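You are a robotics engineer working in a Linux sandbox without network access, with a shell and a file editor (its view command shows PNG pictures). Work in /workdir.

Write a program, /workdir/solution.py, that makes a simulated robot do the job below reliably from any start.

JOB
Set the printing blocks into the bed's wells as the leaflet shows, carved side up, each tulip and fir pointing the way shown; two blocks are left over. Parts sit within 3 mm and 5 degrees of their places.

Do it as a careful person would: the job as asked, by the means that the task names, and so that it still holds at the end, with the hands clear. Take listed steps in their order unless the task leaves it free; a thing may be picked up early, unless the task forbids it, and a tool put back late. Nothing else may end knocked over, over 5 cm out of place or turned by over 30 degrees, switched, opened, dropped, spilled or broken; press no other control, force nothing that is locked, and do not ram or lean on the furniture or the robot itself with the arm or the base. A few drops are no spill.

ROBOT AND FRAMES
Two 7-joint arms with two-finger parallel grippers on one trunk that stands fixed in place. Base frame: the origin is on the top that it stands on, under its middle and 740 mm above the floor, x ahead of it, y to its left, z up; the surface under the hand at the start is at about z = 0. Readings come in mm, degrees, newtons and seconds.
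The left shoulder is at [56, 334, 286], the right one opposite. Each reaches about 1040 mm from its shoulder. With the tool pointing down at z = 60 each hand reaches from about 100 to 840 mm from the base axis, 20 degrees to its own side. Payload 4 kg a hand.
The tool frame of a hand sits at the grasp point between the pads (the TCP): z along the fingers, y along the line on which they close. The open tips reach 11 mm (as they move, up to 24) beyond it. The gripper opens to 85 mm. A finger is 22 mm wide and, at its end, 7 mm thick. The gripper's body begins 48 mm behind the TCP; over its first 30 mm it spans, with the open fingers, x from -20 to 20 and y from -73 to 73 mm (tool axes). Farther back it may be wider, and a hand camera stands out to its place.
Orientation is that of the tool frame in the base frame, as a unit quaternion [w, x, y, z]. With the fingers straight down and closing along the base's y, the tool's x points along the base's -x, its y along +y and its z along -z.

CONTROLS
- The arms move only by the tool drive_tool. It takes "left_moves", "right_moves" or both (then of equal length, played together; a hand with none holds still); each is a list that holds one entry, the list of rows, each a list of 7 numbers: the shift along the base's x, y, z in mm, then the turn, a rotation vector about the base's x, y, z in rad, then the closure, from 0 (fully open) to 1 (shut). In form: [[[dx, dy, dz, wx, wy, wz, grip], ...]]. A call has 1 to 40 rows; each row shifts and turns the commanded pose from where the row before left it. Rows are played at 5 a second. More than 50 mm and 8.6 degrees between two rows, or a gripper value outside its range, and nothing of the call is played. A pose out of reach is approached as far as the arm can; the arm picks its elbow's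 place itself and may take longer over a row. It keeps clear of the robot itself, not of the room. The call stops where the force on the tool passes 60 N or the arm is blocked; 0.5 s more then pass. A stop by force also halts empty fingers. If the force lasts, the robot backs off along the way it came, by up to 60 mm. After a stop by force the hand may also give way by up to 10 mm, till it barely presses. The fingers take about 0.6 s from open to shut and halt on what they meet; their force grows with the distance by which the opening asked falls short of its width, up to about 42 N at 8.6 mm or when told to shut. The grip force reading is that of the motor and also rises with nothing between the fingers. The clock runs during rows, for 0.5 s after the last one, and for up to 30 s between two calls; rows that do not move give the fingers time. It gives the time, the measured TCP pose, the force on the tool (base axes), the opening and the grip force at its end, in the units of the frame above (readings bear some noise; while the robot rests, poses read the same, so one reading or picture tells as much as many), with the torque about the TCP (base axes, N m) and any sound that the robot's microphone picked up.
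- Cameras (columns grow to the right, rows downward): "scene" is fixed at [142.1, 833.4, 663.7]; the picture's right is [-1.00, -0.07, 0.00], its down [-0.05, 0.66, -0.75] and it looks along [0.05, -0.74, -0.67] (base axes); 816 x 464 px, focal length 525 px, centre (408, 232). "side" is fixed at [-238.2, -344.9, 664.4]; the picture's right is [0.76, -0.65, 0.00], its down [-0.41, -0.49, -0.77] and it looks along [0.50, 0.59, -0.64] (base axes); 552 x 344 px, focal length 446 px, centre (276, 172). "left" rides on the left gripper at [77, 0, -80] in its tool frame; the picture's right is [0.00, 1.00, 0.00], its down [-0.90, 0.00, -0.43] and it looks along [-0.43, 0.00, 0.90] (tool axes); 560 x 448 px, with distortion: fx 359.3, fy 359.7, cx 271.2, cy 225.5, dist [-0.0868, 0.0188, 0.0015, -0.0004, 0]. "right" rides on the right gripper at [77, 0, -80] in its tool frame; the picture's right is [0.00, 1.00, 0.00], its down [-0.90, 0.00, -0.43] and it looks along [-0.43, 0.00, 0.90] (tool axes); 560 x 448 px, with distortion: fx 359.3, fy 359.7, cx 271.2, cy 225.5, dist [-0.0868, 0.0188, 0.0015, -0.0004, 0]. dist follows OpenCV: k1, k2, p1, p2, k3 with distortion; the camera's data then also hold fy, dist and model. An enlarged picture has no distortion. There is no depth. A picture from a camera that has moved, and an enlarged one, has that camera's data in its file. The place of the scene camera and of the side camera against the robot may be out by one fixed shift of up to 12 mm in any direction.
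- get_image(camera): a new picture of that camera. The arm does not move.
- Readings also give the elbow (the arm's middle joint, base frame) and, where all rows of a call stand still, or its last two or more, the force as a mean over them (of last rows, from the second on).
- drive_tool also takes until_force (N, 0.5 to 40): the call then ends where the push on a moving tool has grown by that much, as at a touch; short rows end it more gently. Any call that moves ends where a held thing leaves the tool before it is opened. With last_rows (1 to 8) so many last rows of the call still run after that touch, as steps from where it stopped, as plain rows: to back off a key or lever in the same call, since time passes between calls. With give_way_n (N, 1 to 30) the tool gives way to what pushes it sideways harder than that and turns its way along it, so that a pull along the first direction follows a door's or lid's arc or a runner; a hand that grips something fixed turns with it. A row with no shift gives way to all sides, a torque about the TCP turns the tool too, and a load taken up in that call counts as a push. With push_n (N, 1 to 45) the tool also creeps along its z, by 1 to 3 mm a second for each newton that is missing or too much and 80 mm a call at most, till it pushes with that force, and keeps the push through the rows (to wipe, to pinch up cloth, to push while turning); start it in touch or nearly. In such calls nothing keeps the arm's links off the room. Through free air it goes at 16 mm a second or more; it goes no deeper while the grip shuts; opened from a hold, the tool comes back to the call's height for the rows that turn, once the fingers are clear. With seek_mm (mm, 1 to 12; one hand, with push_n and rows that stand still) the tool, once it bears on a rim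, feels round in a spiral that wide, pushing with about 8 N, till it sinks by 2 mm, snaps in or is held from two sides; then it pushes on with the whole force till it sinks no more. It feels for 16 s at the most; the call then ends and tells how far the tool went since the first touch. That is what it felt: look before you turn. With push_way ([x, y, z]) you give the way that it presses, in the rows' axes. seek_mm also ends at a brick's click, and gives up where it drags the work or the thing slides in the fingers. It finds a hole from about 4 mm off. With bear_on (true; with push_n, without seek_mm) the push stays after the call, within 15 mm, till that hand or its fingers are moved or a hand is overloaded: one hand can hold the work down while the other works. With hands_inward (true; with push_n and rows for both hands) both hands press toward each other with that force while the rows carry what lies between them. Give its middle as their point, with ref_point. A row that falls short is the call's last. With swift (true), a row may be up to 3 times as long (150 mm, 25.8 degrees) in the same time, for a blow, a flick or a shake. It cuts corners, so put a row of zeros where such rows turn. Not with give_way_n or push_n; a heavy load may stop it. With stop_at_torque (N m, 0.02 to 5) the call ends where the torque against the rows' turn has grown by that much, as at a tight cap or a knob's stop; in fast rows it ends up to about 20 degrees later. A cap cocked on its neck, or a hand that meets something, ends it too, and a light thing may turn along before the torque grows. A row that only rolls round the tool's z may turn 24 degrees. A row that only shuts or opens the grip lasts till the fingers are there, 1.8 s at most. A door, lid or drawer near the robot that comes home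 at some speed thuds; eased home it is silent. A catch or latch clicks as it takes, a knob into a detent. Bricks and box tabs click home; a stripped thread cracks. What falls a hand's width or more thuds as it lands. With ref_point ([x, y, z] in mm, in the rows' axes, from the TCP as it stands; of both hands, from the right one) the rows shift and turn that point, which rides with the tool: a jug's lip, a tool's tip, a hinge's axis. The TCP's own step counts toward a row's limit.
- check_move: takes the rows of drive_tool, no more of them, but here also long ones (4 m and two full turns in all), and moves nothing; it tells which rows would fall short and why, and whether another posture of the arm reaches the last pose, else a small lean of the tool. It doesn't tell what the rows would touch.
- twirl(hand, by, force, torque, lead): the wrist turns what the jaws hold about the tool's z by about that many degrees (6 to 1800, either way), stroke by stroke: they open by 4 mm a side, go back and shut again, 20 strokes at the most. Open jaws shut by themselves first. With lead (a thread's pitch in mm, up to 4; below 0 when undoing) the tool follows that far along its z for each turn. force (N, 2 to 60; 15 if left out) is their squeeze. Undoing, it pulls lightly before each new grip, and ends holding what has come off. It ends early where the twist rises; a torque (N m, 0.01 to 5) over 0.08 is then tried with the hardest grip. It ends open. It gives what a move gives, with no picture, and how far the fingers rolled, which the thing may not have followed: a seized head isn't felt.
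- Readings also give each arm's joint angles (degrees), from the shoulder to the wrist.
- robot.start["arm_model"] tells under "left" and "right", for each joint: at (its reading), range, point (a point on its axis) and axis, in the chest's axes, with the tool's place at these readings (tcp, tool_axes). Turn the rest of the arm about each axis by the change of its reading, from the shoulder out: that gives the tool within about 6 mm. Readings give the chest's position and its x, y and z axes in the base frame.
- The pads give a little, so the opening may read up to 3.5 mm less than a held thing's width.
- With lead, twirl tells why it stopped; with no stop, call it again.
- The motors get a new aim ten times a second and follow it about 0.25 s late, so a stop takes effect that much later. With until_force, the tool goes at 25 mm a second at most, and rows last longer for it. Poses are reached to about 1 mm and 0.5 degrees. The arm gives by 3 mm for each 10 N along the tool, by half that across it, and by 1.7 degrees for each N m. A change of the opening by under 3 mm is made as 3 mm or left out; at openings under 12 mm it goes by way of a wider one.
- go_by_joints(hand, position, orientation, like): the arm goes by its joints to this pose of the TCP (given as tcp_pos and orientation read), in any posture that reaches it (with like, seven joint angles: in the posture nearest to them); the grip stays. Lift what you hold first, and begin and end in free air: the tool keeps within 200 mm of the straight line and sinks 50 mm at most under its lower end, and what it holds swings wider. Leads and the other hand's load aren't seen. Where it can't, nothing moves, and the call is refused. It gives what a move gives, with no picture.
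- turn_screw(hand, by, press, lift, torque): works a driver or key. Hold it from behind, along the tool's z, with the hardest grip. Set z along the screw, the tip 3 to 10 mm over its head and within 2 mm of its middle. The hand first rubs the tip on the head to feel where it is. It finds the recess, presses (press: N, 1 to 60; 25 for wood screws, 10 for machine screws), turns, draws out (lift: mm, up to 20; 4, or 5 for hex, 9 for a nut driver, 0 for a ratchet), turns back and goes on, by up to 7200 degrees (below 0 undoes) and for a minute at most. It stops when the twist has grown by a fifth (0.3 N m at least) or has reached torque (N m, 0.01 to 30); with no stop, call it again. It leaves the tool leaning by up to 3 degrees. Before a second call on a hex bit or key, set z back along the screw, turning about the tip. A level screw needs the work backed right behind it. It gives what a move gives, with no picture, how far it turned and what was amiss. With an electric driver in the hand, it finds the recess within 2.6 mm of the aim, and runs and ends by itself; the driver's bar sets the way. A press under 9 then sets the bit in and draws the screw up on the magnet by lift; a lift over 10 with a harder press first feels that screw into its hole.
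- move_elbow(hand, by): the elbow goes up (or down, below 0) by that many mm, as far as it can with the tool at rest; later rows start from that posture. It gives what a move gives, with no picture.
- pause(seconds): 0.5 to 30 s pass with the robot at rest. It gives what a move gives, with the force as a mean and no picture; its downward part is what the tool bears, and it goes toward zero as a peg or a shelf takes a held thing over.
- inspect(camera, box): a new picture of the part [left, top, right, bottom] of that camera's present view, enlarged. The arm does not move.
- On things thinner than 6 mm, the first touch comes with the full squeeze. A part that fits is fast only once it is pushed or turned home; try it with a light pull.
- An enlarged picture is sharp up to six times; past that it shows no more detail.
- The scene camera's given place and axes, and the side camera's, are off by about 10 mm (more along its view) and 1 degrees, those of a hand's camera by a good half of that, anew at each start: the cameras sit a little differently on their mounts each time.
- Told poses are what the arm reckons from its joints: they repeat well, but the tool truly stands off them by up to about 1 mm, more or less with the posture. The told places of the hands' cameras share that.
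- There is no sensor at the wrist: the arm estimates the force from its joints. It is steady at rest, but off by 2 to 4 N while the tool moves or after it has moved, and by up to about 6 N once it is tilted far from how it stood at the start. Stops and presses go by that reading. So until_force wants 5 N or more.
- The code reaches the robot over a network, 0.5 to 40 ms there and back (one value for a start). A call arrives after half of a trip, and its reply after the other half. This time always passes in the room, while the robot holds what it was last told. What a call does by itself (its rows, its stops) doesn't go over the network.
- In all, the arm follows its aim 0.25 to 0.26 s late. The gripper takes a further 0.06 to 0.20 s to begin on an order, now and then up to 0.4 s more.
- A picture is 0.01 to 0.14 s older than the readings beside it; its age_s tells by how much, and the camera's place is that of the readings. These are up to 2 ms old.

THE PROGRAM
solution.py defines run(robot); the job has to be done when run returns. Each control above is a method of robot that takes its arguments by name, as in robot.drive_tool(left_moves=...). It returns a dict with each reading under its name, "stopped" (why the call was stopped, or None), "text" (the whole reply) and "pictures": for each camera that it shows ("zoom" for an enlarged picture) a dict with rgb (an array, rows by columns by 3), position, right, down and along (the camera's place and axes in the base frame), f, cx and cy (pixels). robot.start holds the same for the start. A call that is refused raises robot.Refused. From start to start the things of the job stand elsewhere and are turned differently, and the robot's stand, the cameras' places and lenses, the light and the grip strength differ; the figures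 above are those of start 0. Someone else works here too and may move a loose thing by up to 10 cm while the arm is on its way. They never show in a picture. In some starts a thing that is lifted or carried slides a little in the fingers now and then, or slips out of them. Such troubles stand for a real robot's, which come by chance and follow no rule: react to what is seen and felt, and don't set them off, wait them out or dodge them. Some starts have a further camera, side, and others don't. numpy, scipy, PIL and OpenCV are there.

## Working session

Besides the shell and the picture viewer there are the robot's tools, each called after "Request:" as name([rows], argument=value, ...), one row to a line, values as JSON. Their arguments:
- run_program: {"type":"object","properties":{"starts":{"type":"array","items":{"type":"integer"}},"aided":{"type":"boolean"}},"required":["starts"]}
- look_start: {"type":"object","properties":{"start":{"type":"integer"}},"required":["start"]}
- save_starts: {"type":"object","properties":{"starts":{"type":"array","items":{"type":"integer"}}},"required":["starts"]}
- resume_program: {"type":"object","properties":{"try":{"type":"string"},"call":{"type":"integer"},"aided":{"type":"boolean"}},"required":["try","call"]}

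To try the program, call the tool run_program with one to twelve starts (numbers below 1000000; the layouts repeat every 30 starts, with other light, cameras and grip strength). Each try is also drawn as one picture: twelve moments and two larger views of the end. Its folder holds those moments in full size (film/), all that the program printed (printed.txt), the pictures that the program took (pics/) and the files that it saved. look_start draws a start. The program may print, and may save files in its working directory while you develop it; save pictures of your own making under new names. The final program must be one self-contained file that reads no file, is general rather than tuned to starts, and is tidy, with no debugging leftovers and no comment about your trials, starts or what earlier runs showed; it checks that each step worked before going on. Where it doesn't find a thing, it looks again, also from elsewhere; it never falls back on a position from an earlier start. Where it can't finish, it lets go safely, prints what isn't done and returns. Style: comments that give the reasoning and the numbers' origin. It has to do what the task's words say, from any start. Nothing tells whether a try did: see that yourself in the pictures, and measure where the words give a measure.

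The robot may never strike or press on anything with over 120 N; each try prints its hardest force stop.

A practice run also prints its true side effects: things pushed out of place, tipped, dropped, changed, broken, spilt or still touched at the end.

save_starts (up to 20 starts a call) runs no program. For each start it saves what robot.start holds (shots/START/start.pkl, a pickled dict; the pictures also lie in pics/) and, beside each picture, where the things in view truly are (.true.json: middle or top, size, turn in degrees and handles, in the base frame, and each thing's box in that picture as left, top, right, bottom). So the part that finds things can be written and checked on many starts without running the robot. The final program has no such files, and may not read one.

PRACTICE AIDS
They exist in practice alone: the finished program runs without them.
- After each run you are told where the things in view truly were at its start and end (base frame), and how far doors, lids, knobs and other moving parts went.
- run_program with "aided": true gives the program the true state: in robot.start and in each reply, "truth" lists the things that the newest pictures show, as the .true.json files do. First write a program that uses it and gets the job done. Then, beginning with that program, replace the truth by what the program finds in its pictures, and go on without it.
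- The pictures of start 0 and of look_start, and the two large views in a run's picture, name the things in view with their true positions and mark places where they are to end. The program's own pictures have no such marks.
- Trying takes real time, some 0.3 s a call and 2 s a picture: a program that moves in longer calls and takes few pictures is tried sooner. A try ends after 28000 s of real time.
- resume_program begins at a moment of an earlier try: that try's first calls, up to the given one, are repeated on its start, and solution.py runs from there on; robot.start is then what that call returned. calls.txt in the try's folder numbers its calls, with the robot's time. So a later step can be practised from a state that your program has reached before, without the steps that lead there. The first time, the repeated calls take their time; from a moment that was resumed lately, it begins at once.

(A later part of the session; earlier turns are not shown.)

Request:
run_program(starts=[3,5,8,19], aided=true)

```text
start 3: the program ran to its end; ended at 594 s after 500 calls; force stops 0; side effects: none; picture: runs/011_start3/film.png
truly, at the start (base frame, mm): tulip block middle [12.0, 156.0, 13.0], turned 34.0 degrees; rosette block middle [328.0, 65.0, 13.0], turned -48.0 degrees; tulip block middle [618.0, 372.0, 13.0], turned -1.0 degrees; fir block middle [152.0, 280.0, 13.0], turned -138.0 degrees; fir block middle [247.0, -18.0, 13.0], turned 77.0 degrees; rosette block middle [263.0, 122.0, 13.0], turned -44.0 degrees; rosette block middle [290.0, 417.0, 13.0], turned 35.0 degrees; tulip block middle [143.0, 86.0, 13.0], turned 56.0 degrees; tulip block middle [499.0, 521.0, 13.0], turned 24.0 degrees; fir block middle [178.0, 168.0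, 13.0], turned -42.0 degrees; rosette block middle [701.0, 180.0, 13.0], turned 179.0 degrees; fir block middle [392.0, 531.0, 13.0], turned 67.0 degrees; leaflet middle [505.0, -2.0, 133.0], turned -134.0 degrees; lozenge block middle [514.0, 377.0, 13.0], turned 50.0 degrees; lozenge block middle [565.0, 428.0, 13.0], turned 46.0 degrees
truly, at the end (base frame, mm): tulip block middle [12.0, 156.0, 13.0], turned 34.0 degrees; rosette block middle [462.0, 293.0, 25.0], turned -45.0 degrees; tulip block middle [486.0, 326.0, 42.0], turned 45.0 degrees; fir block middle [152.0, 280.0, 13.0], turned -138.0 degrees; fir block middle [247.0, -18.0, 13.0], turned 77.0 degrees; rosette block middle [263.0, 122.0, 13.0], turned -44.0 degrees; rosette block middle [290.0, 417.0, 13.0], turned 35.0 degrees; tulip block middle [502.0, 254.0, 25.0], turned -135.0 degrees; tulip block middle [504.0, 348.0, 19.0], turned 137.0 degrees; fir block middle [178.0, 168.0, 13.0], turned -42.0 degrees; rosette block middle [701.0, 180.0, 13.0], turned 179.0 degrees; fir block middle [392.0, 531.0, 13.0], turned 67.0 degrees; lozenge block middle [514.0, 382.0, 13.0], turned 52.0 degrees; lozenge block middle [565.0, 428.0, 13.0], turned 46.0 degrees; leaflet middle [505.0, -2.0, 133.0], turned -134.0 degrees
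The tulip block slipped out of the fingers; looking for it.
The tulip block slipped out of the fingers; looking for it.
The tulip block slipped out of the fingers; looking for it.
The tulip block slipped out of the fingers; looking for it.
Trying another way, as the tulip block was missed.
Trying another way, as the tulip block was missed.
The tulip block slipped out of the fingers; looking for it.
The tulip block slipped out of the fingers; looking for it.
Trying another way, as the tulip block was not seen in its place.
The tulip for well 3 has to wait: it has not worked in many attempts.
The fir for well 4 has to wait: no fir block was found.
The fir for well 5 has to wait: no fir block was found.
The rosette for well 6 has to wait: no rosette block was found.
The rosette for well 7 has to wait: no rosette block was found.
The tulip for well 8 has to wait: no tulip block was found.
The tulip for well 9 has to wait: no tulip block was found.
The fir for well 10 has to wait: no fir block was found.
The rosette for well 11 has to wait: no rosette block was found.
The fir for well 12 has to wait: no fir block was found.
The tulip for well 3 has to wait: no tulip block was found.
The fir for well 4 has to wait: no fir block was found.
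The fir for well 5 has to wait: no fir block was found.
The rosette for well 6 has to wait: no rosette block was found.
The rosette for well 7 has to wait: no rosette block was found.
The tulip for well 8 has to wait: no tulip block was found.
The tulip for well 9 has to wait: no tulip block was found.
The fir for well 10 has to wait: no fir block was found.
The rosette for well 11 has to wait: no rosette block was found.
The fir for well 12 has to wait: no fir block was found.
The tulip for well 3 has to wait: no tulip block was found.
The fir for well 4 has to wait: no fir block was found.
The fir for well 5 has to wait: no fir block was found.
The rosette for well 6 has to wait: no rosette block was found.
The rosette for well 7 has to wait: no rosette block was found.
The tulip for well 8 has to wait: no tulip block was found.
The tulip for well 9 has to wait: no tulip block was found.
The fir for well 10 has to wait: no fir block was found.
The rosette for well 11 has to wait: no rosette block was found.
The fir for well 12 has to wait: no fir block was found.
Not done: wells [3, 4, 5, 6, 7, 8, 9, 10, 11, 12] (counted down the columns from the left).
sim 594 s, real 945 s, calls 488, pics 220

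start 5: the program ran to its end; ended at 1184 s after 847 calls; force stops 1, the hardest at 68 N; side effects: none; picture: runs/011_start5/film.png
truly, at the start (base frame, mm): tulip block middle [295.0, -262.0, 13.0], turned -106.0 degrees; rosette block middle [390.0, -130.0, 13.0], turned -6.0 degrees; tulip block middle [390.0, 225.0, 13.0], turned -71.0 degrees; fir block middle [136.0, -173.0, 13.0], turned -84.0 degrees; fir block middle [421.0, -207.0, 13.0], turned 77.0 degrees; rosette block middle [312.0, -130.0, 13.0], turned -8.0 degrees; rosette block middle [153.0, 246.0, 13.0], turned 48.0 degrees; tulip block middle [359.0, -211.0, 13.0], turned 91.0 degrees; tulip block middle [171.0, 402.0, 13.0], turned -82.0 degrees; fir block middle [204.0, -163.0, 13.0], turned 4.0 degrees; rosette block middle [367.0, 352.0, 13.0], turned 45.0 degrees; fir block middle [147.0, 172.0, 13.0], turned 111.0 degrees; leaflet middle [575.0, 118.0, 133.0], turned -89.0 degrees; sample ledger middle [660.0, -508.0, 30.0], turned -94.0 degrees; sample ledger middle [660.0, -515.0, 10.0], turned -94.0 degrees
truly, at the end (base frame, mm): 
sette block slipped out of the fingers; looking for it.
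The rosette block slipped out of the fingers; looking for it.
The fir block slipped out of the fingers; looking for it.
The fir block slipped out of the fingers; looking for it.
Trying another way, as the block did not go into its well.
The fir block slipped out of the fingers; looking for it.
Trying another way, as the block did not go into its well.
The fir block slipped out of the fingers; looking for it.
The fir block slipped out of the fingers; looking for it.
The fir block slipped out of the fingers; looking for it.
The rosette block slipped out of the fingers; looking for it.
The rosette block slipped out of the fingers; looking for it.
The rosette for well 6 has to wait: no rosette block was found.
The rosette for well 7 has to wait: no rosette block was found.
The tulip block slipped out of the fingers; looking for it.
Trying another way, as the right arm found no way.
Trying another way, as the right arm found no way.
Trying another way, as the right arm found no way.
Trying another way, as the right arm found no way.
The tulip block slipped out of the fingers; looking for it.
The tulip for well 8 has to wait: no tulip block was found.
The tulip for well 9 has to wait: no tulip block was found.
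Trying another way, as the block did not go into its well.
The fir for well 10 has to wait: no fir block was found.
The rosette for well 11 has to wait: no rosette block was found.
The fir for well 12 has to wait: no fir block was found.
The rosette for well 6 has to wait: no rosette block was found.
The rosette for well 7 has to wait: no rosette block was found.
The tulip for well 8 has to wait: no tulip block was found.
The tulip for well 9 has to wait: no tulip block was found.
The fir for well 10 has to wait: no fir block was found.
The rosette for well 11 has to wait: no rosette block was found.
The fir for well 12 has to wait: no fir block was found.
The rosette for well 6 has to wait: no rosette block was found.
The rosette for well 7 has to wait: no rosette block was found.
The tulip for well 8 has to wait: no tulip block was found.
The tulip for well 9 has to wait: no tulip block was found.
The fir for well 10 has to wait: no fir block was found.
The rosette for well 11 has to wait: no rosette block was found.
The fir for well 12 has to wait: no fir block was found.
Not done: wells [6, 7, 8, 9, 10, 11, 12] (counted down the columns from the left).
sim 1184 s, real 1813 s, calls 811, pics 238

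start 8: the program ran to its end; ended at 851 s after 618 calls; force stops 0; side effects: none; picture: runs/011_start8/film.png
truly, at the start (base frame, mm): tulip block middle [587.0, -544.0, 13.0], turned -97.0 degrees; rosette block middle [571.0, -300.0, 13.0], turned 66.0 degrees; tulip block middle [328.0, -32.0, 13.0], turned -18.0 degrees; fir block middle [476.0, -529.0, 13.0], turned -44.0 degrees; fir block middle [656.0, -393.0, 13.0], turned 115.0 degrees; rosette block middle [511.0, -373.0, 13.0], turned 15.0 degrees; rosette block middle [181.0, -309.0, 13.0], turned 114.0 degrees; tulip block middle [532.0, -456.0, 13.0], turned -79.0 degrees; tulip block middle [31.0, -150.0, 13.0], turned 126.0 degrees; fir block middle [407.0, -490.0, 13.0], turned 64.0 degrees; rosette block middle [265.0, 86.0, 13.0], turned 119.0 degrees; fir block middle [203.0, -173.0, 13.0], turned -173.0 degrees; lozenge block middle [259.0, -122.0, 13.0], turned 140.0 degrees; lozenge block middle [209.0, -71.0, 13.0], turned 136.0 degrees; leaflet middle [672.0, -118.0, 133.0], turned -49.0 degrees
truly, at the end (base frame, mm): tulip block middle [512.0, -344.0, 19.0], turned -161.0 degrees; rosette block middle [343.0, -175.0, 25.0], turned 45.0 degrees; tulip block middle [382.0, -135.0, 25.0], turned -45.0 degrees; fir block middle [481.0, -274.0, 25.0], turned 135.0 degrees; fir block middle [498.0, -320.0, 39.0], turned -165.0 degrees; rosette block middle [508.0, -433.0, 19.0], turned -133.0 degrees; rosette block middle [323.0, -274.0, 25.0], turned 135.0 degrees; tulip block middle [422.0, -254.0, 25.0], turned -135.0 degrees; tulip block middle [303.0, -214.0, 25.0], turned 135.0 degrees; fir block middle [403.0, -194.0, 25.0], turned 45.0 degrees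; rosette block middle [462.0, -215.0, 25.0], turned 135.0 degrees; fir block middle [363.0, -234.0, 25.0], turned -135.0 degrees; lozenge block middle [259.0, -122.0, 13.0], turned 140.0 degrees; leaflet middle [672.0, -118.0, 133.0], turned -49.0 degrees; lozenge block middle [209.0, -71.0, 13.0], turned 136.0 degrees
The tulip block slipped out of the fingers; looking for it.
The tulip block slipped out of the fingers; looking for it.
The rosette block slipped out of the fingers; looking for it.
Trying another way, as the block did not go into its well.
The rosette block slipped out of the fingers; looking for it.
The fir block slipped out of the fingers; looking for it.
Trying another way, as the left arm found no way.
The rosette block slipped out of the fingers; looking for it.
Trying another way, as the tulip block was missed.
The tulip block slipped out of the fingers; looking for it.
The tulip for well 9 has to wait: no tulip block was found.
The fir block slipped out of the fingers; looking for it.
Trying another way, as the fir block was missed.
The fir block slipped out of the fingers; looking for it.
The rosette block slipped out of the fingers; looking for it.
The rosette for well 11 has to wait: no rosette block was found.
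The fir block slipped out of the fingers; looking for it.
The fir for well 12 has to wait: no fir block was found.
The tulip for well 9 has to wait: no tulip block was found.
The rosette for well 11 has to wait: no rosette block was found.
The fir for well 12 has to wait: no fir block was found.
The tulip for well 9 has to wait: no tulip block was found.
The rosette for well 11 has to wait: no rosette block was found.
The fir for well 12 has to wait: no fir block was found.
Not done: wells [9, 11, 12] (counted down the columns from the left).
sim 850 s, real 1265 s, calls 596, pics 182

start 19: the program ran to its end; ended at 1175 s after 837 calls; force stops 0; side effects: none; picture: runs/011_start19/film.png
truly, at the start (base frame, mm): tulip block middle [558.0, -621.0, 13.0], turned 119.0 degrees; rosette block middle [631.0, -279.0, 13.0], turned 34.0 degrees; tulip block middle [380.0, -18.0, 13.0], turned 37.0 degrees; fir block middle [556.0, -518.0, 13.0], turned 157.0 degrees; fir block middle [702.0, -373.0, 13.0], turned 123.0 degrees; rosette block middle [509.0, -388.0, 13.0], turned 30.0 degrees; rosette block middle [201.0, -381.0, 13.0], turned 65.0 degrees; tulip block middle [473.0, -480.0, 13.0], turned -81.0 degrees; tulip block middle [91.0, -48.0, 13.0], turned -129.0 degrees; fir block middle [324.0, -421.0, 13.0], turned 9.0 degrees; rosette block middle [190.0, 7.0, 13.0], turned -14.0 degrees; fir block middle [72.0, -223.0, 13.0], turned 104.0 degrees; leaflet middle [634.0, -66.0, 133.0], turned -46.0 degrees; lozenge block middle [260.0, -122.0, 13.0], turned 140.0 degrees
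truly, at the end (base frame, mm): 
The tulip block slipped out of the fingers; looking for it.
The tulip block slipped out of the fingers; looking for it.
Trying another way, as the block did not go into its well.
Trying another way, as the block did not go into its well.
Trying another way, as the block did not go into its well.
Trying another way, as the block did not go into its well.
Trying another way, as the tulip block was not seen in its place.
Trying another way, as the tulip block was not seen in its place.
Trying another way, as the tulip block was not seen in its place.
The tulip for well 1 has to wait: it has not worked in many attempts.
The tulip block slipped out of the fingers; looking for it.
Trying another way, as the tulip block was not seen in its place.
Trying another way, as the tulip block was not seen in its place.
Trying another way, as the tulip block was not seen in its place.
Trying another way, as the tulip block was not seen in its place.
Trying another way, as the tulip block was not seen in its place.
The tulip block slipped out of the fingers; looking for it.
The tulip for well 3 has to wait: it has not worked in many attempts.
The fir block slipped out of the fingers; looking for it.
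The fir block slipped out of the fingers; looking for it.
The rosette block slipped out of the fingers; looking for it.
The rosette block slipped out of the fingers; looking for it.
Trying another way, as the tulip block was not seen in its place.
The tulip for well 9 has to wait: no tulip block was found.
The fir block slipped out of the fingers; looking for it.
The fir block slipped out of the fingers; looking for it.
The fir block slipped out of the fingers; looking for it.
The fir block slipped out of the fingers; looking for it.
The rosette block slipped out of the fingers; looking for it.
The rosette for well 11 has to wait: no rosette block was found.
The tulip for well 1 has to wait: no tulip block was found.
The tulip for well 3 has to wait: no tulip block was found.
The tulip for well 9 has to wait: no tulip block was found.
The rosette for well 11 has to wait: no rosette block was found.
The tulip for well 1 has to wait: no tulip block was found.
The tulip for well 3 has to wait: no tulip block was found.
The tulip for well 9 has to wait: no tulip block was found.
The rosette for well 11 has to wait: no rosette block was found.
Not done: wells [1, 3, 9, 11] (counted down the columns from the left).
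sim 1175 s, real 1865 s, calls 813, pics 223
```

```bash
cd /workdir && ls && wc -l src/*.py && cat build.sh
```

```text
__pycache__
bed0.npy
beds.pkl
build.sh
col.py
core.py
f1.txt
f2.txt
f3.txt
fa.sh
fake.py
lay.py
m.npy
m1.py
m2.py
m3.py
m4.py
m5.py
mount0.npy
pics
pole.py
rect.py
rl.py
runs
sheet.py
shots
show.py
solution.py
src
start0
t1.py
t2.py
t3.py
t4.py
t5.py
t6.py
t7.py
v
xl.py
  162 src/a_base.py
  434 src/b_vision.py
  479 src/c_arm.py
  102 src/d_plan.py
   88 src/dev.py
  532 src/e_job.py
 1797 total
#!/bin/bash
# ./build.sh -> tidy program; ./build.sh dev -> with the development harness
cd /workdir
cat src/a_base.py <(echo) src/b_vision.py src/c_arm.py src/d_plan.py src/e_job.py > solution.py
[ "$1" = dev ] && cat src/dev.py >> solution.py
python -m py_compile solution.py && wc -l solution.py
```

```bash
cd /workdir && cat src/a_base.py src/b_vision.py
```

```text
"""Set the printing blocks into the bed's wells as the leaflet shows.

The program finds the bed and the leaflet, reads the leaflet's FROM ABOVE panel, and fills the
wells column by column, the order of the leaflet's steps. A well has only 0.5 mm of play a side,
so each hand camera is first calibrated on the bed, and block and well are measured in one picture
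just before the block goes in. A block that no single grasp can take to its well is first moved to
a free spot. Lengths are in mm, angles in degrees, poses are 4 x 4 matrices in the base frame.
"""
from collections import namedtuple
from contextlib import suppress
from dataclasses import dataclass
from functools import cached_property, lru_cache
from itertools import islice, product

import cv2
import numpy as np
from scipy.optimize import least_squares
from scipy.spatial.transform import Rotation, Slerp

# ---- The things of the job, as measured in calibrated close-ups and by touch ----

# Block frame: origin in the middle of the bottom face, x the way the motif points, z up.
BLOCK_HALF, BODY_TOP, MOTIF_MIDDLE, MOTIF_TOP = 19.0, 23.0, 24.5, 26.0
# Left half of each motif's outline, from its tip back; the rosette is eight such petals.
HALF_OUTLINE = {
    "tulip": [(15.9, 0), (15.0, 1.15), (12.9, 2.35), (10.4, 3.15), (8.6, 3.4), (11.2, 6.65),
              (12.25, 9.05), (12.3, 10.35), (11.1, 10.7), (8.2, 10.15), (4.7, 8.45), (2.1, 6.4),
              (0.15, 3.85), (-1.1, 1.35), (-15.9, 1.35)],
    "fir": [(16.3, 0), (5.4, 7.0), (5.4, 3.5), (-3.1, 10.9), (-3.1, 4.9), (-12.0, 14.9),
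            (-12.0, 2.05), (-16.5, 2.05)],
    "rosette": [(15.95, 0), (15.3, 1.05), (13.55, 2.1), (11.2, 2.85), (8.5, 2.85), (5.8, 2.05),
                (4.3, 1.05), (3.6, 0)],
    "lozenge": [(15.5, 0), (0, 15.5), (-15.5, 0)],
}
# The colour channel in which a motif is darkest against the pale wood.
MOTIF_CHANNEL = {"tulip": 1, "fir": 0, "rosette": 0, "lozenge": 2}
# A quarter turn leaves these motifs as they are.
FOURFOLD = ("rosette", "lozenge")

# Bed frame: origin on the table under the middle of the wells, x toward the brass strip.
BED_TOP, WELL_FLOOR, WELL_HALF, PITCH = 20.0, 12.0, 19.5, 56.0
BED_BACK, BED_FRONT, BED_SIDE = -104.0, 110.0, 125.0
# Four columns of three from left to right, every second one dropped by half a pitch.
WELLS = [((1.25 - row - column % 2 / 2) * PITCH, (1.5 - column) * PITCH)
         for column in range(4) for row in range(3)]
# The wall stands some 465 mm behind the bed's middle, and a picture frame juts out from it.
WALL = 430.0
TABLE_BACK = -280.0  # on the robot's side the table goes on for at least 70 mm beyond this

# Leaflet frame: origin in the middle of the sheet's foot, x away from the reader, z up.
SHEET_HALF, SHEET_LENGTH, SHEET_SLANT, LEAFLET_DEPTH = 210.0, 306.0, 60.0, 193.0
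PANEL = (66.0, -124.0)  # middle of the FROM ABOVE panel: up the sheet, and to the left


class Trouble(Exception):
    """A step has not worked; the text says which."""


# ---- Poses ----

def turn(axes, degrees):
    return Rotation.from_euler(axes, degrees, degrees=True).as_matrix()


def frame(rotation=np.eye(3), position=(0.0, 0.0, 0.0)):
    """A pose, or a stack of them."""
    rotation, position = np.asarray(rotation), np.asarray(position)
    pose = np.zeros(np.broadcast_shapes(rotation.shape[:-2], position.shape[:-1]) + (4, 4))
    pose[..., :3, :3], pose[..., :3, 3], pose[..., 3, 3] = rotation, position, 1.0
    return pose


def level(x, y, z=0.0, yaw=0.0):
    c, s = np.cos(np.radians(yaw)), np.sin(np.radians(yaw))
    return np.array([[c, -s, 0, x], [s, c, 0, y], [0, 0, 1, z], [0, 0, 0, 1.0]])


def nudge(six):
    """The pose of a shift and a rotation vector in degrees."""
    return frame(Rotation.from_rotvec(six[3:], degrees=True).as_matrix(), six[:3])


def raised(pose, by):
    return level(0, 0, by) @ pose


def carry(pose, points):
    """Points of a frame (or of a stack of frames) in the frame's parent."""
    points = np.asarray(points, float)
    if pose.ndim == 2:
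        return points @ pose[:3, :3].T + pose[:3, 3]
    return points @ np.swapaxes(pose[:, :3, :3], 1, 2) + pose[:, None, :3, 3]


inverse = np.linalg.inv


def norm(vectors):
    return np.sqrt(np.sum(np.square(vectors), axis=-1))


def unit(vectors):
    return vectors / (norm(vectors)[..., None] + 1e-9)


def wrap(degrees, period=360.0):
    return (degrees + period / 2) % period - period / 2


def bearing(vector):
    return np.degrees(np.arctan2(vector[..., 1], vector[..., 0]))


def yaw_of(pose):
    return bearing(pose[..., :3, 0])


def tilt_of(pose):
    return np.degrees(np.arccos(np.clip(pose[2, 2], -1, 1)))


def angle_between(one, other):
    return np.degrees(Rotation.from_matrix(one[:3, :3].T @ other[:3, :3]).magnitude())


def apart(one, other):
    """How far two poses are apart, seen from above."""
    return norm(one[:2, 3] - other[:2, 3])


def lattice(xs, ys, z=0.0):
    x, y = np.meshgrid(xs, ys, indexing="ij")
    return np.stack([x, y, np.full(x.shape, z)], axis=-1)


def corners(low, high):
    return np.array(list(product(*zip(low, high))), float)


BLOCK_CORNERS = corners((-BLOCK_HALF, -BLOCK_HALF, 0), (BLOCK_HALF, BLOCK_HALF, MOTIF_TOP))


def middle_of(block):
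    return carry(block, (0, 0, MOTIF_TOP / 2))


def is_level(block):
    """Whether a block stands flat, carved side up, on the table or in a well or on the bed."""
    return tilt_of(block) < 4 and block[2, 3] < BED_TOP + 4


def over_bed(bed, points, margin=0.0):
    local = carry(inverse(bed), points)
    return ((local[..., 0] > BED_BACK - margin) & (local[..., 0] < BED_FRONT + margin)
            & (abs(local[..., 1]) < BED_SIDE + margin))


def sheet_of(leaflet):
    """The printed side's frame: x up the sheet, y to the reader's left, z out of the paper."""
    return leaflet @ frame(turn("y", -SHEET_SLANT))


# ---- Pictures ----

class View:
    """A picture and its camera; `mount` takes the camera's told pose to its true one."""

    def __init__(self, picture, mount=np.eye(4)):
        self.rgb = np.ascontiguousarray(picture["rgb"])
        axes = np.array([picture["right"], picture["down"], picture["along"]]).T
        self.told = frame(Rotation.from_matrix(axes).as_matrix(), picture["position"])
        self.pose = self.told @ mount
        self.focal = np.array([picture["f"], picture.get("fy", picture["f"])], float)
        self.centre = np.array([picture["cx"], picture["cy"]], float)
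        self.dist = np.array(picture.get("dist", np.zeros(5)), float)
        self.size = np.array(self.rgb.shape[1::-1])

    def pixels(self, points, pose=None):
        pose = self.pose if pose is None else pose
        local = (np.asarray(points, float) - pose[:3, 3]) @ pose[:3, :3]
        depth = np.maximum(local[..., 2], 1e-3)
        x, y = local[..., 0] / depth, local[..., 1] / depth
        k1, k2, p1, p2, k3 = self.dist
        r2 = np.minimum(x * x + y * y, 1.5)  # the lens model folds over far outside the picture
        radial = 1 + r2 * (k1 + r2 * (k2 + r2 * k3))
        x, y = np.clip(x, -5, 5), np.clip(y, -5, 5)
        bent = np.stack([x * radial + 2 * p1 * x * y + p2 * (r2 + 2 * x * x),
                         y * radial + 2 * p2 * x * y + p1 * (r2 + 2 * y * y)], axis=-1)
        return bent * self.focal + self.centre

    def on_plane(self, pixel, z):
        """The point at height z that a pixel shows, or None where it looks over the horizon."""
        plain = ((np.asarray(pixel, float) - self.centre) / self.focal).reshape(1, 1, 2)
        ray = self.pose[:3, :3] @ [*cv2.undistortPoints(plain, np.eye(3), self.dist).ravel(), 1]
        return self.pose[:3, 3] + ray * (z - self.pose[2, 3]) / ray[2] if ray[2] < -0.1 else None

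    def shows(self, points, border=0):
        pixels = self.pixels(points)
        return np.all((pixels >= border) & (pixels <= self.size - 1 - border), axis=-1)

    def sample(self, image, points):
        """An image of this view at a grid of points in space; zero outside the picture."""
        return pick_up(image, self.pixels(points), cv2.INTER_LINEAR)

    def blot(self, solids):
        """A mask of the pixels that convex solids, given by their corners, hide."""
        mask = np.zeros(self.rgb.shape[:2], np.uint8)
        for solid in solids:
            cv2.fillConvexPoly(mask, cv2.convexHull(self.pixels(solid).astype(np.int32)), 1)
        return cv2.dilate(mask, np.ones((7, 7), np.uint8))

    @cached_property
    def tones(self):
        """log(R/G) and log(B/G) less the colour cast, and the brightness over the table's."""
        logs = np.log(cv2.GaussianBlur(self.rgb.astype(np.float32), (0, 0), 0.6) + 8)
        red, blue = logs[..., 0] - logs[..., 1], logs[..., 2] - logs[..., 1]
        bright = np.exp(logs.max(axis=2))
        grey = (np.hypot(red, blue) < 0.16) & (bright > 50) & (bright < 240)
        if grey.mean() > 0.05:
            red, blue = red - np.median(red[grey]), blue - np.median(blue[grey])
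        # The table is the darker part of what is grey; paper, wall and arms are far paler.
        table = grey & (bright < 165)
        return red, blue, bright / (np.median(bright[table]) if table.mean() > 0.03 else 100.0)

    @cached_property
    def masks(self):
        """Colour classes. Typical (red, blue) tones: tulip (0.9, -0.1), fir (-0.5, -0.5), rosette
        (-0.25, 0.55), lozenge (0.15, -0.9), block wood (0.15, -0.3), bed (0.35, -0.3)."""
        red, blue, bright = self.tones
        grey = np.hypot(red, blue) < 0.14
        glare = self.rgb[..., :2].min(axis=2) > 235  # a block's top may be too bright to show a colour
        classes = {
            "tulip": (red > 0.48) & (red + blue > 0.25),
            "fir": (red < -0.15) & (blue < -0.2),
            "rosette": (blue > 0.2) & (blue - red > 0.36),
            "lozenge": (blue < -0.6) & (red > -0.05) & (red < 0.1 - 0.2 * blue) & (bright > 1.4),
            "wood": (red > -0.02) & (red < 0.4) & (blue < -0.1) & (red + blue < 0.03) & (bright > 1.2) | glare,
            "brown": (red > 0.17) & (red < 0.7) & (blue < -0.06) & (red + blue > -0.12),
            "table": grey & (bright > 0.45) & (bright < 1.45),
            "white": (np.hypot(red, blue) < 0.2) & (bright > 1.5),
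        }
        return {name: mask.astype(np.float32) for name, mask in classes.items()}

    @cached_property
    def shades(self):
        """The colour channels, smoothed for finding edges."""
        return cv2.split(cv2.GaussianBlur(self.rgb.astype(np.float32), (0, 0), 0.8))


def pick_up(image, pixels, interpolation):
    return cv2.remap(image, np.clip(pixels, -9, 9999).astype(np.float32), None, interpolation)


def standard(samples):
    """Sample vectors scaled so that their products are correlations."""
    return unit(samples - np.mean(samples, axis=-1, keepdims=True))


# ---- Fitting known outlines to edges ----

def find_edges(view, shade, points, normals, up, reach, hidden=None):
    """Look for a dark-to-bright step along each outline point's normal, within `reach` pixels.

    Returns which points have one, and a function that measures in pixels how far the (moved)
    points lie from the steps found.
    """
    pixels = view.pixels(points)
    along = view.pixels(points + np.cross(up, normals)) - pixels
    across = unit(along[:, ::-1] * [-1, 1])
    across *= np.sign(np.sum((view.pixels(points + normals) - pixels) * across, axis=1))[:, None]
    offsets = np.arange(-reach - 0.5, reach + 0.6, 0.25)
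    lines = pixels[:, None] + offsets[:, None] * across[:, None]
    profile = sum(pick_up(shade, lines + side * along[:, None], cv2.INTER_CUBIC)
                  for side in (-0.5, 0, 0.5)) / 3
    slope = profile[:, 4:] - profile[:, :-4]
    rows = np.arange(len(points))
    best = slope.argmax(axis=1)
    inner = np.clip(best, 1, slope.shape[1] - 2)
    before, peak, after = (slope[rows, inner + k] for k in (-1, 0, 1))
    offset = offsets[inner + 2] + 0.125 * (before - after) / np.minimum(before - 2 * peak + after, -1e-6)
    found = (best == inner) & (peak > 0.03 * profile.mean(axis=1)) & view.shows(points, reach + 4)
    if hidden is not None:
        found &= pick_up(hidden, pixels[None], cv2.INTER_NEAREST)[0] == 0
    steps, across = (pixels + offset[:, None] * across)[found], across[found]
    return found, lambda moved, pose=None: np.sum((view.pixels(moved[found], pose) - steps) * across, axis=1)


def settle(misses, start, spread, reach):
    """Robust least squares on edge misses, with each unknown held to zero within its spread."""
    spread = np.asarray(spread, float)

    def residuals(values):
        miss = misses(values) / (0.15 * reach)
        # Cauchy loss on the misses only; 0.4 because neighbouring points share their errors.
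        return np.concatenate([0.4 * np.sign(miss) * np.sqrt(np.log1p(miss * miss)), values / spread])

    return least_squares(residuals, start, x_scale=spread, method="lm", max_nfev=12 * (len(spread) + 1)).x


@lru_cache(None)
def motif_parts(kind):
    half = np.array(HALF_OUTLINE[kind], float)
    outline = np.vstack([half, half[::-1] * [1, -1]])
    if kind != "rosette":
        return [outline]
    return [outline @ turn("z", 45 * k)[:2, :2] for k in range(8)]


@lru_cache(None)
def motif_raster(kind):
    """The motif at 0.1 mm a pixel; rows run along x and columns along y, from -30 mm."""
    raster = np.zeros((601, 601), np.uint8)
    for part in motif_parts(kind):
        cv2.fillPoly(raster, [np.round(part[:, ::-1] * 10 + 300).astype(np.int32)], 1)
    if kind == "rosette":
        cv2.circle(raster, (300, 300), 26, 1, -1)
    return raster


def on_motif(kind, points):
    index = np.clip(np.round(points[..., :2] * 10 + 300).astype(int), 0, 600)
    return motif_raster(kind)[index[..., 0], index[..., 1]] > 0


@lru_cache(None)
def motif_edges(kind):
    """Points about 1.5 mm apart along the motif's outline, and their outward normals."""
    points, normals = [], []
    for part in motif_parts(kind):
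        for start, end in zip(part, np.roll(part, -1, axis=0)):
            count = int(norm(end - start) / 1.5)
            for share in (np.arange(count) + 1) / (count + 1):
                points.append([*(start + share * (end - start)), 0])
                normals.append([*unit((end - start)[::-1] * [1, -1]), 0])
    return np.array(points), np.array(normals)


def motif_silhouette(kind, eye):
    """The outline points of the raised motif that an eye (block frame) sees against the wood."""
    points, normals = motif_edges(kind)
    slant = (eye - points)[:, :2] / max(eye[2] - MOTIF_TOP, 1.0)
    # A flank that faces the eye shows, so there the silhouette runs along the flank's foot.
    height = np.where(np.sum(slant * normals[:, :2], axis=1) > 0, BODY_TOP, MOTIF_TOP)
    beside = points[:, :2] + normals[:, :2]
    free = np.ones(len(points), bool)
    for z in np.linspace(MOTIF_TOP, BODY_TOP, 4):
        ray = beside + slant * (z - height)[:, None]
        free &= ~on_motif(kind, ray)
    free &= abs(ray).max(axis=1) < BLOCK_HALF - 1
    return np.column_stack([points[:, :2], height])[free], normals[free]


def fit_block(views, kind, guess, spread, reaches=(4, 2.5, 1.5)):
    """Refine a block's pose; `spread` tells how far it may be off (shift and turn, own axes).

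    Returns the share of the motif's outline that lies on edges of the pictures, and the pose.
    """
    def misses(v):
        return np.concatenate([miss(carry(guess @ nudge(v[:6]), points + v[6] * normals))
                               for (points, normals), (_, miss) in zip(outlines, edges)])

    values = np.zeros(7)  # the last is a swelling of the outline, which takes up blur and glare
    for reach in reaches:
        pose = guess @ nudge(values[:6])
        outlines = [motif_silhouette(kind, carry(inverse(pose), view.pose[:3, 3])) for view in views]
        if min(len(points) for points, _ in outlines) < 12:
            return 0.0, pose
        edges = [find_edges(view, view.shades[MOTIF_CHANNEL[kind]], carry(pose, points + values[6] * normals),
                            normals @ pose[:3, :3].T, pose[:3, 2], reach)
                 for view, (points, normals) in zip(views, outlines)]
        values = settle(misses, values, [*spread, 0.25], reach)
    return np.sum(abs(misses(values)) < 0.7) / sum(len(points) for points, _ in outlines), guess @ nudge(values[:6])


# Each well's rim as points with normals that lead out of the well, which is the darker side.
RIM_NORMALS = np.repeat([(1.0, 0, 0), (0, 1, 0), (-1, 0, 0), (0, -1, 0)], 7, axis=0)
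RIM_POINTS = (WELL_HALF * RIM_NORMALS + [0, 0, BED_TOP]
              + np.tile(np.linspace(-15, 15, 7), 4)[:, None] * np.cross([0, 0, 1], RIM_NORMALS))


def fit_bed(views, bed, spread, reaches, solids=()):
    """Fit the wells' rims in views of one camera, leaving out what the solids hide.

    `spread` is for the bed's x, y and yaw, and for a shift and turn of the camera on its mount.
    Returns the bed's pose, that change of the mount, and how many rim points lie on edges.
    """
    points = np.vstack([RIM_POINTS + [x, y, 0] for x, y in WELLS])
    normals = np.tile(RIM_NORMALS, (len(WELLS), 1))
    shades, hidden = [view.shades[0] for view in views], [view.blot(solids) for view in views]
    origins = [view.pose for view in views]

    def unpack(v):
        return bed @ level(v[0], v[1], 0, v[2]), nudge(v[3:]) if len(v) > 3 else np.eye(4)

    def misses(v):
        pose, mount = unpack(v)
        return np.concatenate([miss(carry(pose, points), origin @ mount)
                               for (_, miss), origin in zip(edges, origins)])

    values = np.zeros(len(spread))
    for reach in reaches:
        pose, mount = unpack(values)
        for view, origin in zip(views, origins):
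            view.pose = origin @ mount
        edges = [find_edges(view, shade, carry(pose, points), normals @ pose[:3, :3].T, pose[:3, 2], reach, mask)
                 for view, shade, mask in zip(views, shades, hidden)]
        values = settle(misses, values, spread, reach)
    return *unpack(values), int(np.sum(abs(misses(values)) < 0.7))


# ---- Finding things without a first guess ----

PATCH = lattice(np.arange(-26.0, 27), np.arange(-26.0, 27))
PATCH_RIM = (norm(PATCH) > 18) & (norm(PATCH) < 26)
PATCH_YAWS = np.arange(0.0, 360, 5)
# How far a block's fit may stray from such a first guess (shift and turn, the block's axes).
LYING, TILTED = (3, 3, 0.3, 0.2, 0.2, 5), (8, 8, 12, 8, 8, 6)


@lru_cache(None)
def block_templates(kind):
    """For each yaw: the motif and the top face in a patch centred on the motif, and that centre."""
    centre = np.array([*(np.argwhere(motif_raster(kind)).mean(axis=0) / 10 - 30), 0])
    local = [PATCH @ turn("z", yaw) + centre for yaw in PATCH_YAWS]
    motifs = [cv2.GaussianBlur(on_motif(kind, p).astype(np.float32), (0, 0), 1.0).ravel() for p in local]
    tops = [(abs(p).max(axis=-1) < BLOCK_HALF)[PATCH_RIM].astype(np.float32) for p in local]
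    return standard(np.array(motifs)), standard(np.array(tops)), centre


def motif_blobs(view):
    """(kind, pixel, area in pixels) of each patch of a motif's colour."""
    for kind in HALF_OUTLINE:
        mask = view.masks[kind].astype(np.uint8)
        _, labels, stats, _ = cv2.connectedComponentsWithStats(
            cv2.morphologyEx(mask, cv2.MORPH_CLOSE, np.ones((5, 5), np.uint8)))
        for label, (left, top, width, height, area) in enumerate(stats):
            if label and area >= 12:
                window = np.s_[top:top + height, left:left + width]
                own = np.argwhere((labels[window] == label) & (mask[window] > 0))
                if len(own) >= 10:
                    yield kind, own.mean(axis=0)[::-1] + [left, top], len(own)


def match_block(view, kind, plane):
    """The block that best explains a motif centred in a plane, and its score (up to 1)."""
    motifs, tops, centre = block_templates(kind)
    patch = cv2.GaussianBlur(view.sample(view.masks[kind], carry(plane, PATCH)), (0, 0), 0.8)
    motif_score = motifs @ standard(patch.ravel())
    # The square top face tells the yaw where the motif can't: a rosette repeats every 45 degrees.
    face = view.sample(view.masks["wood"] * view.shades[1], carry(plane, PATCH - [0, 0, 1.5]))
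    face_score = tops @ standard(face[PATCH_RIM])
    best = np.argmax(motif_score + 0.5 * face_score)
    pose = plane @ level(0, 0, -MOTIF_MIDDLE, PATCH_YAWS[best]) @ frame(position=-centre)
    return pose, motif_score[best] if face_score[best] > 0.25 else 0.0


def match_tilted(view, kind, middle):
    """The share and pose of the best fit to a motif, centred near a point, that may face any way."""
    towards = unit(view.pose[:3, 3] - middle)
    tilts = [turn("ZYZ", (way, tilt, -way)) for tilt in range(0, 91, 15)
             for way in np.linspace(0, 360, 1 + round(23 * np.sin(np.radians(tilt))), endpoint=False)]
    matches = [match_block(view, kind, frame(tilt, middle)) for tilt in tilts if tilt[:, 2] @ towards > 0.3]
    # A plane and its mirror image about the line of sight match alike, so several are followed up.
    guesses = [pose for pose, score in sorted(matches, key=lambda match: -match[1])[:8] if score > 0.65]
    fits = [fit_block([view], kind, guess, TILTED, (6, 4, 2.5, 1.5, 1.5)) for guess in guesses]
    return max(fits, key=lambda fit: fit[0], default=(0.0, None))


def best_placement(layers, kernels, origin, cell, yaws, allowed=True):
    """Slide and turn kernels (functions of local x, y) over top-down maps; the best pose."""
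    reach = np.arange(-260 // cell, 260 // cell + 1) * cell
    grid = lattice(reach, reach)
    best = (-np.inf, None)
    for yaw in yaws:
        local = grid @ turn("z", yaw)
        score = sum(cv2.filter2D(layer, -1, kernel(local[..., 0], local[..., 1]).astype(np.float32),
                                 borderType=cv2.BORDER_CONSTANT) for layer, kernel in zip(layers, kernels))
        index = np.unravel_index(np.where(allowed, score, -np.inf).argmax(), score.shape)
        if score[index] > best[0]:
            best = (score[index], level(*(origin + cell * np.array(index)), 0, yaw))
    return best[1]


def top_down(views, name, middle, half, cell, z):
    """The share of views in which each cell of a square at height z has a colour class."""
    steps = np.arange(-half, half + 1, cell)
    grid = lattice(middle[0] + steps, middle[1] + steps, z)
    shown = sum(view.shows(grid) for view in views)
    return (sum(view.sample(view.masks[name], grid) for view in views) / np.maximum(shown, 1)).astype(np.float32)


def find_bed(views, middle, half, cell, yaws):
    """The bed is a brown rectangle with bare table round it."""
    def inside(x, y, margin=0):
        return (x > BED_BACK - margin) & (x < -BED_BACK + margin) & (abs(y) < BED_SIDE + margin)

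    def brown(x, y):
        ring = inside(x, y, 30) & ~inside(x, y)
        return inside(x, y) / inside(x, y).sum() - ring / ring.sum()

    layers = [top_down(views, name, middle, half, cell, BED_TOP) for name in ("brown", "table")]
    return best_placement(layers, [brown, lambda x, y: -brown(x, y)], np.subtract(middle, half), cell, yaws)


def find_wells(view, bed):
    """Place a roughly known bed to about 2 mm by the dark-to-bright steps at its wells' rims."""
    steps = np.arange(-190.0, 191, 2)
    grid = lattice(bed[0, 3] + steps, bed[1, 3] + steps, BED_TOP)
    light = np.log(view.sample(view.shades[0], grid) + 8)
    brown = cv2.erode(view.sample(view.masks["brown"], grid), np.ones((3, 3), np.uint8))
    contrast = np.clip(light - cv2.GaussianBlur(light, (0, 0), 2), -0.1, 0.1) * brown

    def rims(x, y):
        outside = np.min([np.maximum(abs(x - u), abs(y - v)) for u, v in WELLS], axis=0) - WELL_HALF
        return np.sign(outside) * (abs(outside) < 4)

    def board(x, y):
        # A slight pull toward the brown board rules out a match that is off by a whole well.
        return 0.005 * ((x > BED_BACK) & (x < -BED_BACK) & (abs(y) < BED_SIDE))

    return best_placement([contrast, brown - view.sample(view.masks["table"], grid)], [rims, board],
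                          grid[0, 0, :2], 2, yaw_of(bed) + np.arange(-12, 13, 1.5))


def with_brass_ahead(views, bed):
    """The wells look alike after a half turn, so the yellow strip has to tell the bed's way."""
    strip = lattice(np.arange(92.0, 124, 2), np.arange(-100.0, 101, 5), BED_TOP)

    def yellowness(pose):
        total = 0.0
        for view in views:
            red, blue, _ = view.tones
            total += view.sample(np.maximum(-blue - red - 0.15, 0), carry(pose, strip)).mean(axis=1).max()
        return total

    return max((bed, bed @ level(0, 0, 0, 180)), key=yellowness)


def find_leaflet(views, bed):
    """The sheet's foot is a white line with table before it and beyond its ends."""
    def white(x, y):
        paper = (x > 0) & (x < 14) & (abs(y) < SHEET_HALF)
        before = (x < 0) & (x > -14) & (abs(y) < SHEET_HALF)
        beyond = (abs(x - 4) < 8) & (abs(y) > SHEET_HALF) & (abs(y) < SHEET_HALF + 40)
        return paper / paper.sum() - 0.75 * before / before.sum() - 0.25 * beyond / beyond.sum()

    # The leaflet stands behind the bed and faces about the same way, so only that strip is searched.
    middle, half, cell = carry(bed, (190, 0, 0))[:2], 420, 5
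    steps = np.arange(-half, half + 1, cell)
    local = carry(inverse(bed), lattice(middle[0] + steps, middle[1] + steps))
    allowed = (local[..., 0] > BED_FRONT) & (local[..., 0] < WALL - 130) & (abs(local[..., 1]) < 200)
    layers = [top_down(views, name, middle, half, cell, 0.0) for name in ("white", "table")]
    return best_placement(layers, [white, lambda x, y: -white(x, y)], middle - half, cell,
                          yaw_of(bed) + np.arange(-24, 25, 2), allowed)


def panel_grid(leaflet):
    """Points on the sheet, 0.5 mm apart, over the FROM ABOVE panel (122 x 105 mm) and round it."""
    steps = np.arange(-95, 95, 0.5)
    return carry(sheet_of(leaflet), lattice(PANEL[0] + steps, PANEL[1] + steps))


def read_panel(view, leaflet):
    """Each well's (kind, yaw in the bed frame) from the FROM ABOVE panel, or None if unclear."""
    grid = panel_grid(leaflet)
    # The panel is the dark rectangle round the expected place; opening takes off text and rules.
    palest = view.sample(view.rgb.min(axis=2).astype(np.float32), grid)
    dark = (palest < 0.65 * np.percentile(palest, 90)).astype(np.uint8)
    dark = cv2.morphologyEx(dark, cv2.MORPH_OPEN, np.ones((9, 9), np.uint8))
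    shapes = [shape for shape in cv2.findContours(dark, cv2.RETR_LIST, cv2.CHAIN_APPROX_SIMPLE)[0]
              if cv2.pointPolygonTest(shape, (len(grid) / 2,) * 2, False) > 0 and cv2.contourArea(shape) > 35000]
    if not shapes:
        return None
    quad = cv2.approxPolyDP(cv2.convexHull(min(shapes, key=cv2.contourArea)), 12, True)[:, 0, ::-1]
    if len(quad) != 4:
        return None
    ahead, left = (quad > quad.mean(axis=0)).T
    model = np.column_stack([np.where(ahead, BED_FRONT, BED_BACK), np.where(left, BED_SIDE, -BED_SIDE)])
    to_picture = cv2.getPerspectiveTransform(model.astype(np.float32),
                                             view.pixels(grid[quad[:, 0], quad[:, 1]]).astype(np.float32))
    cell = lattice(np.arange(-19.0, 20), np.arange(-19.0, 20))
    choices = [(kind, yaw) for kind in ("tulip", "fir") for yaw in (0, 90, 180, 270)] + [("rosette", 0)]
    pattern = []
    for well in WELLS:
        pixels = cv2.perspectiveTransform(lattice(np.arange(-23.0, 24), np.arange(-23.0, 24))[..., :2] + well,
                                          to_picture)
        scores = [cv2.matchTemplate(cv2.GaussianBlur(pick_up(view.masks[kind], pixels, cv2.INTER_LINEAR), (0, 0), 1),
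                                    cv2.GaussianBlur(on_motif(kind, cell @ turn("z", yaw)).astype(np.float32), (0, 0), 1),
                                    cv2.TM_CCOEFF_NORMED).max() for kind, yaw in choices]
        second, first = np.sort(scores)[-2:]
        if first < 0.7 or first - second < 0.08:
            return None
        pattern.append(choices[np.argmax(scores)])
    return pattern
```

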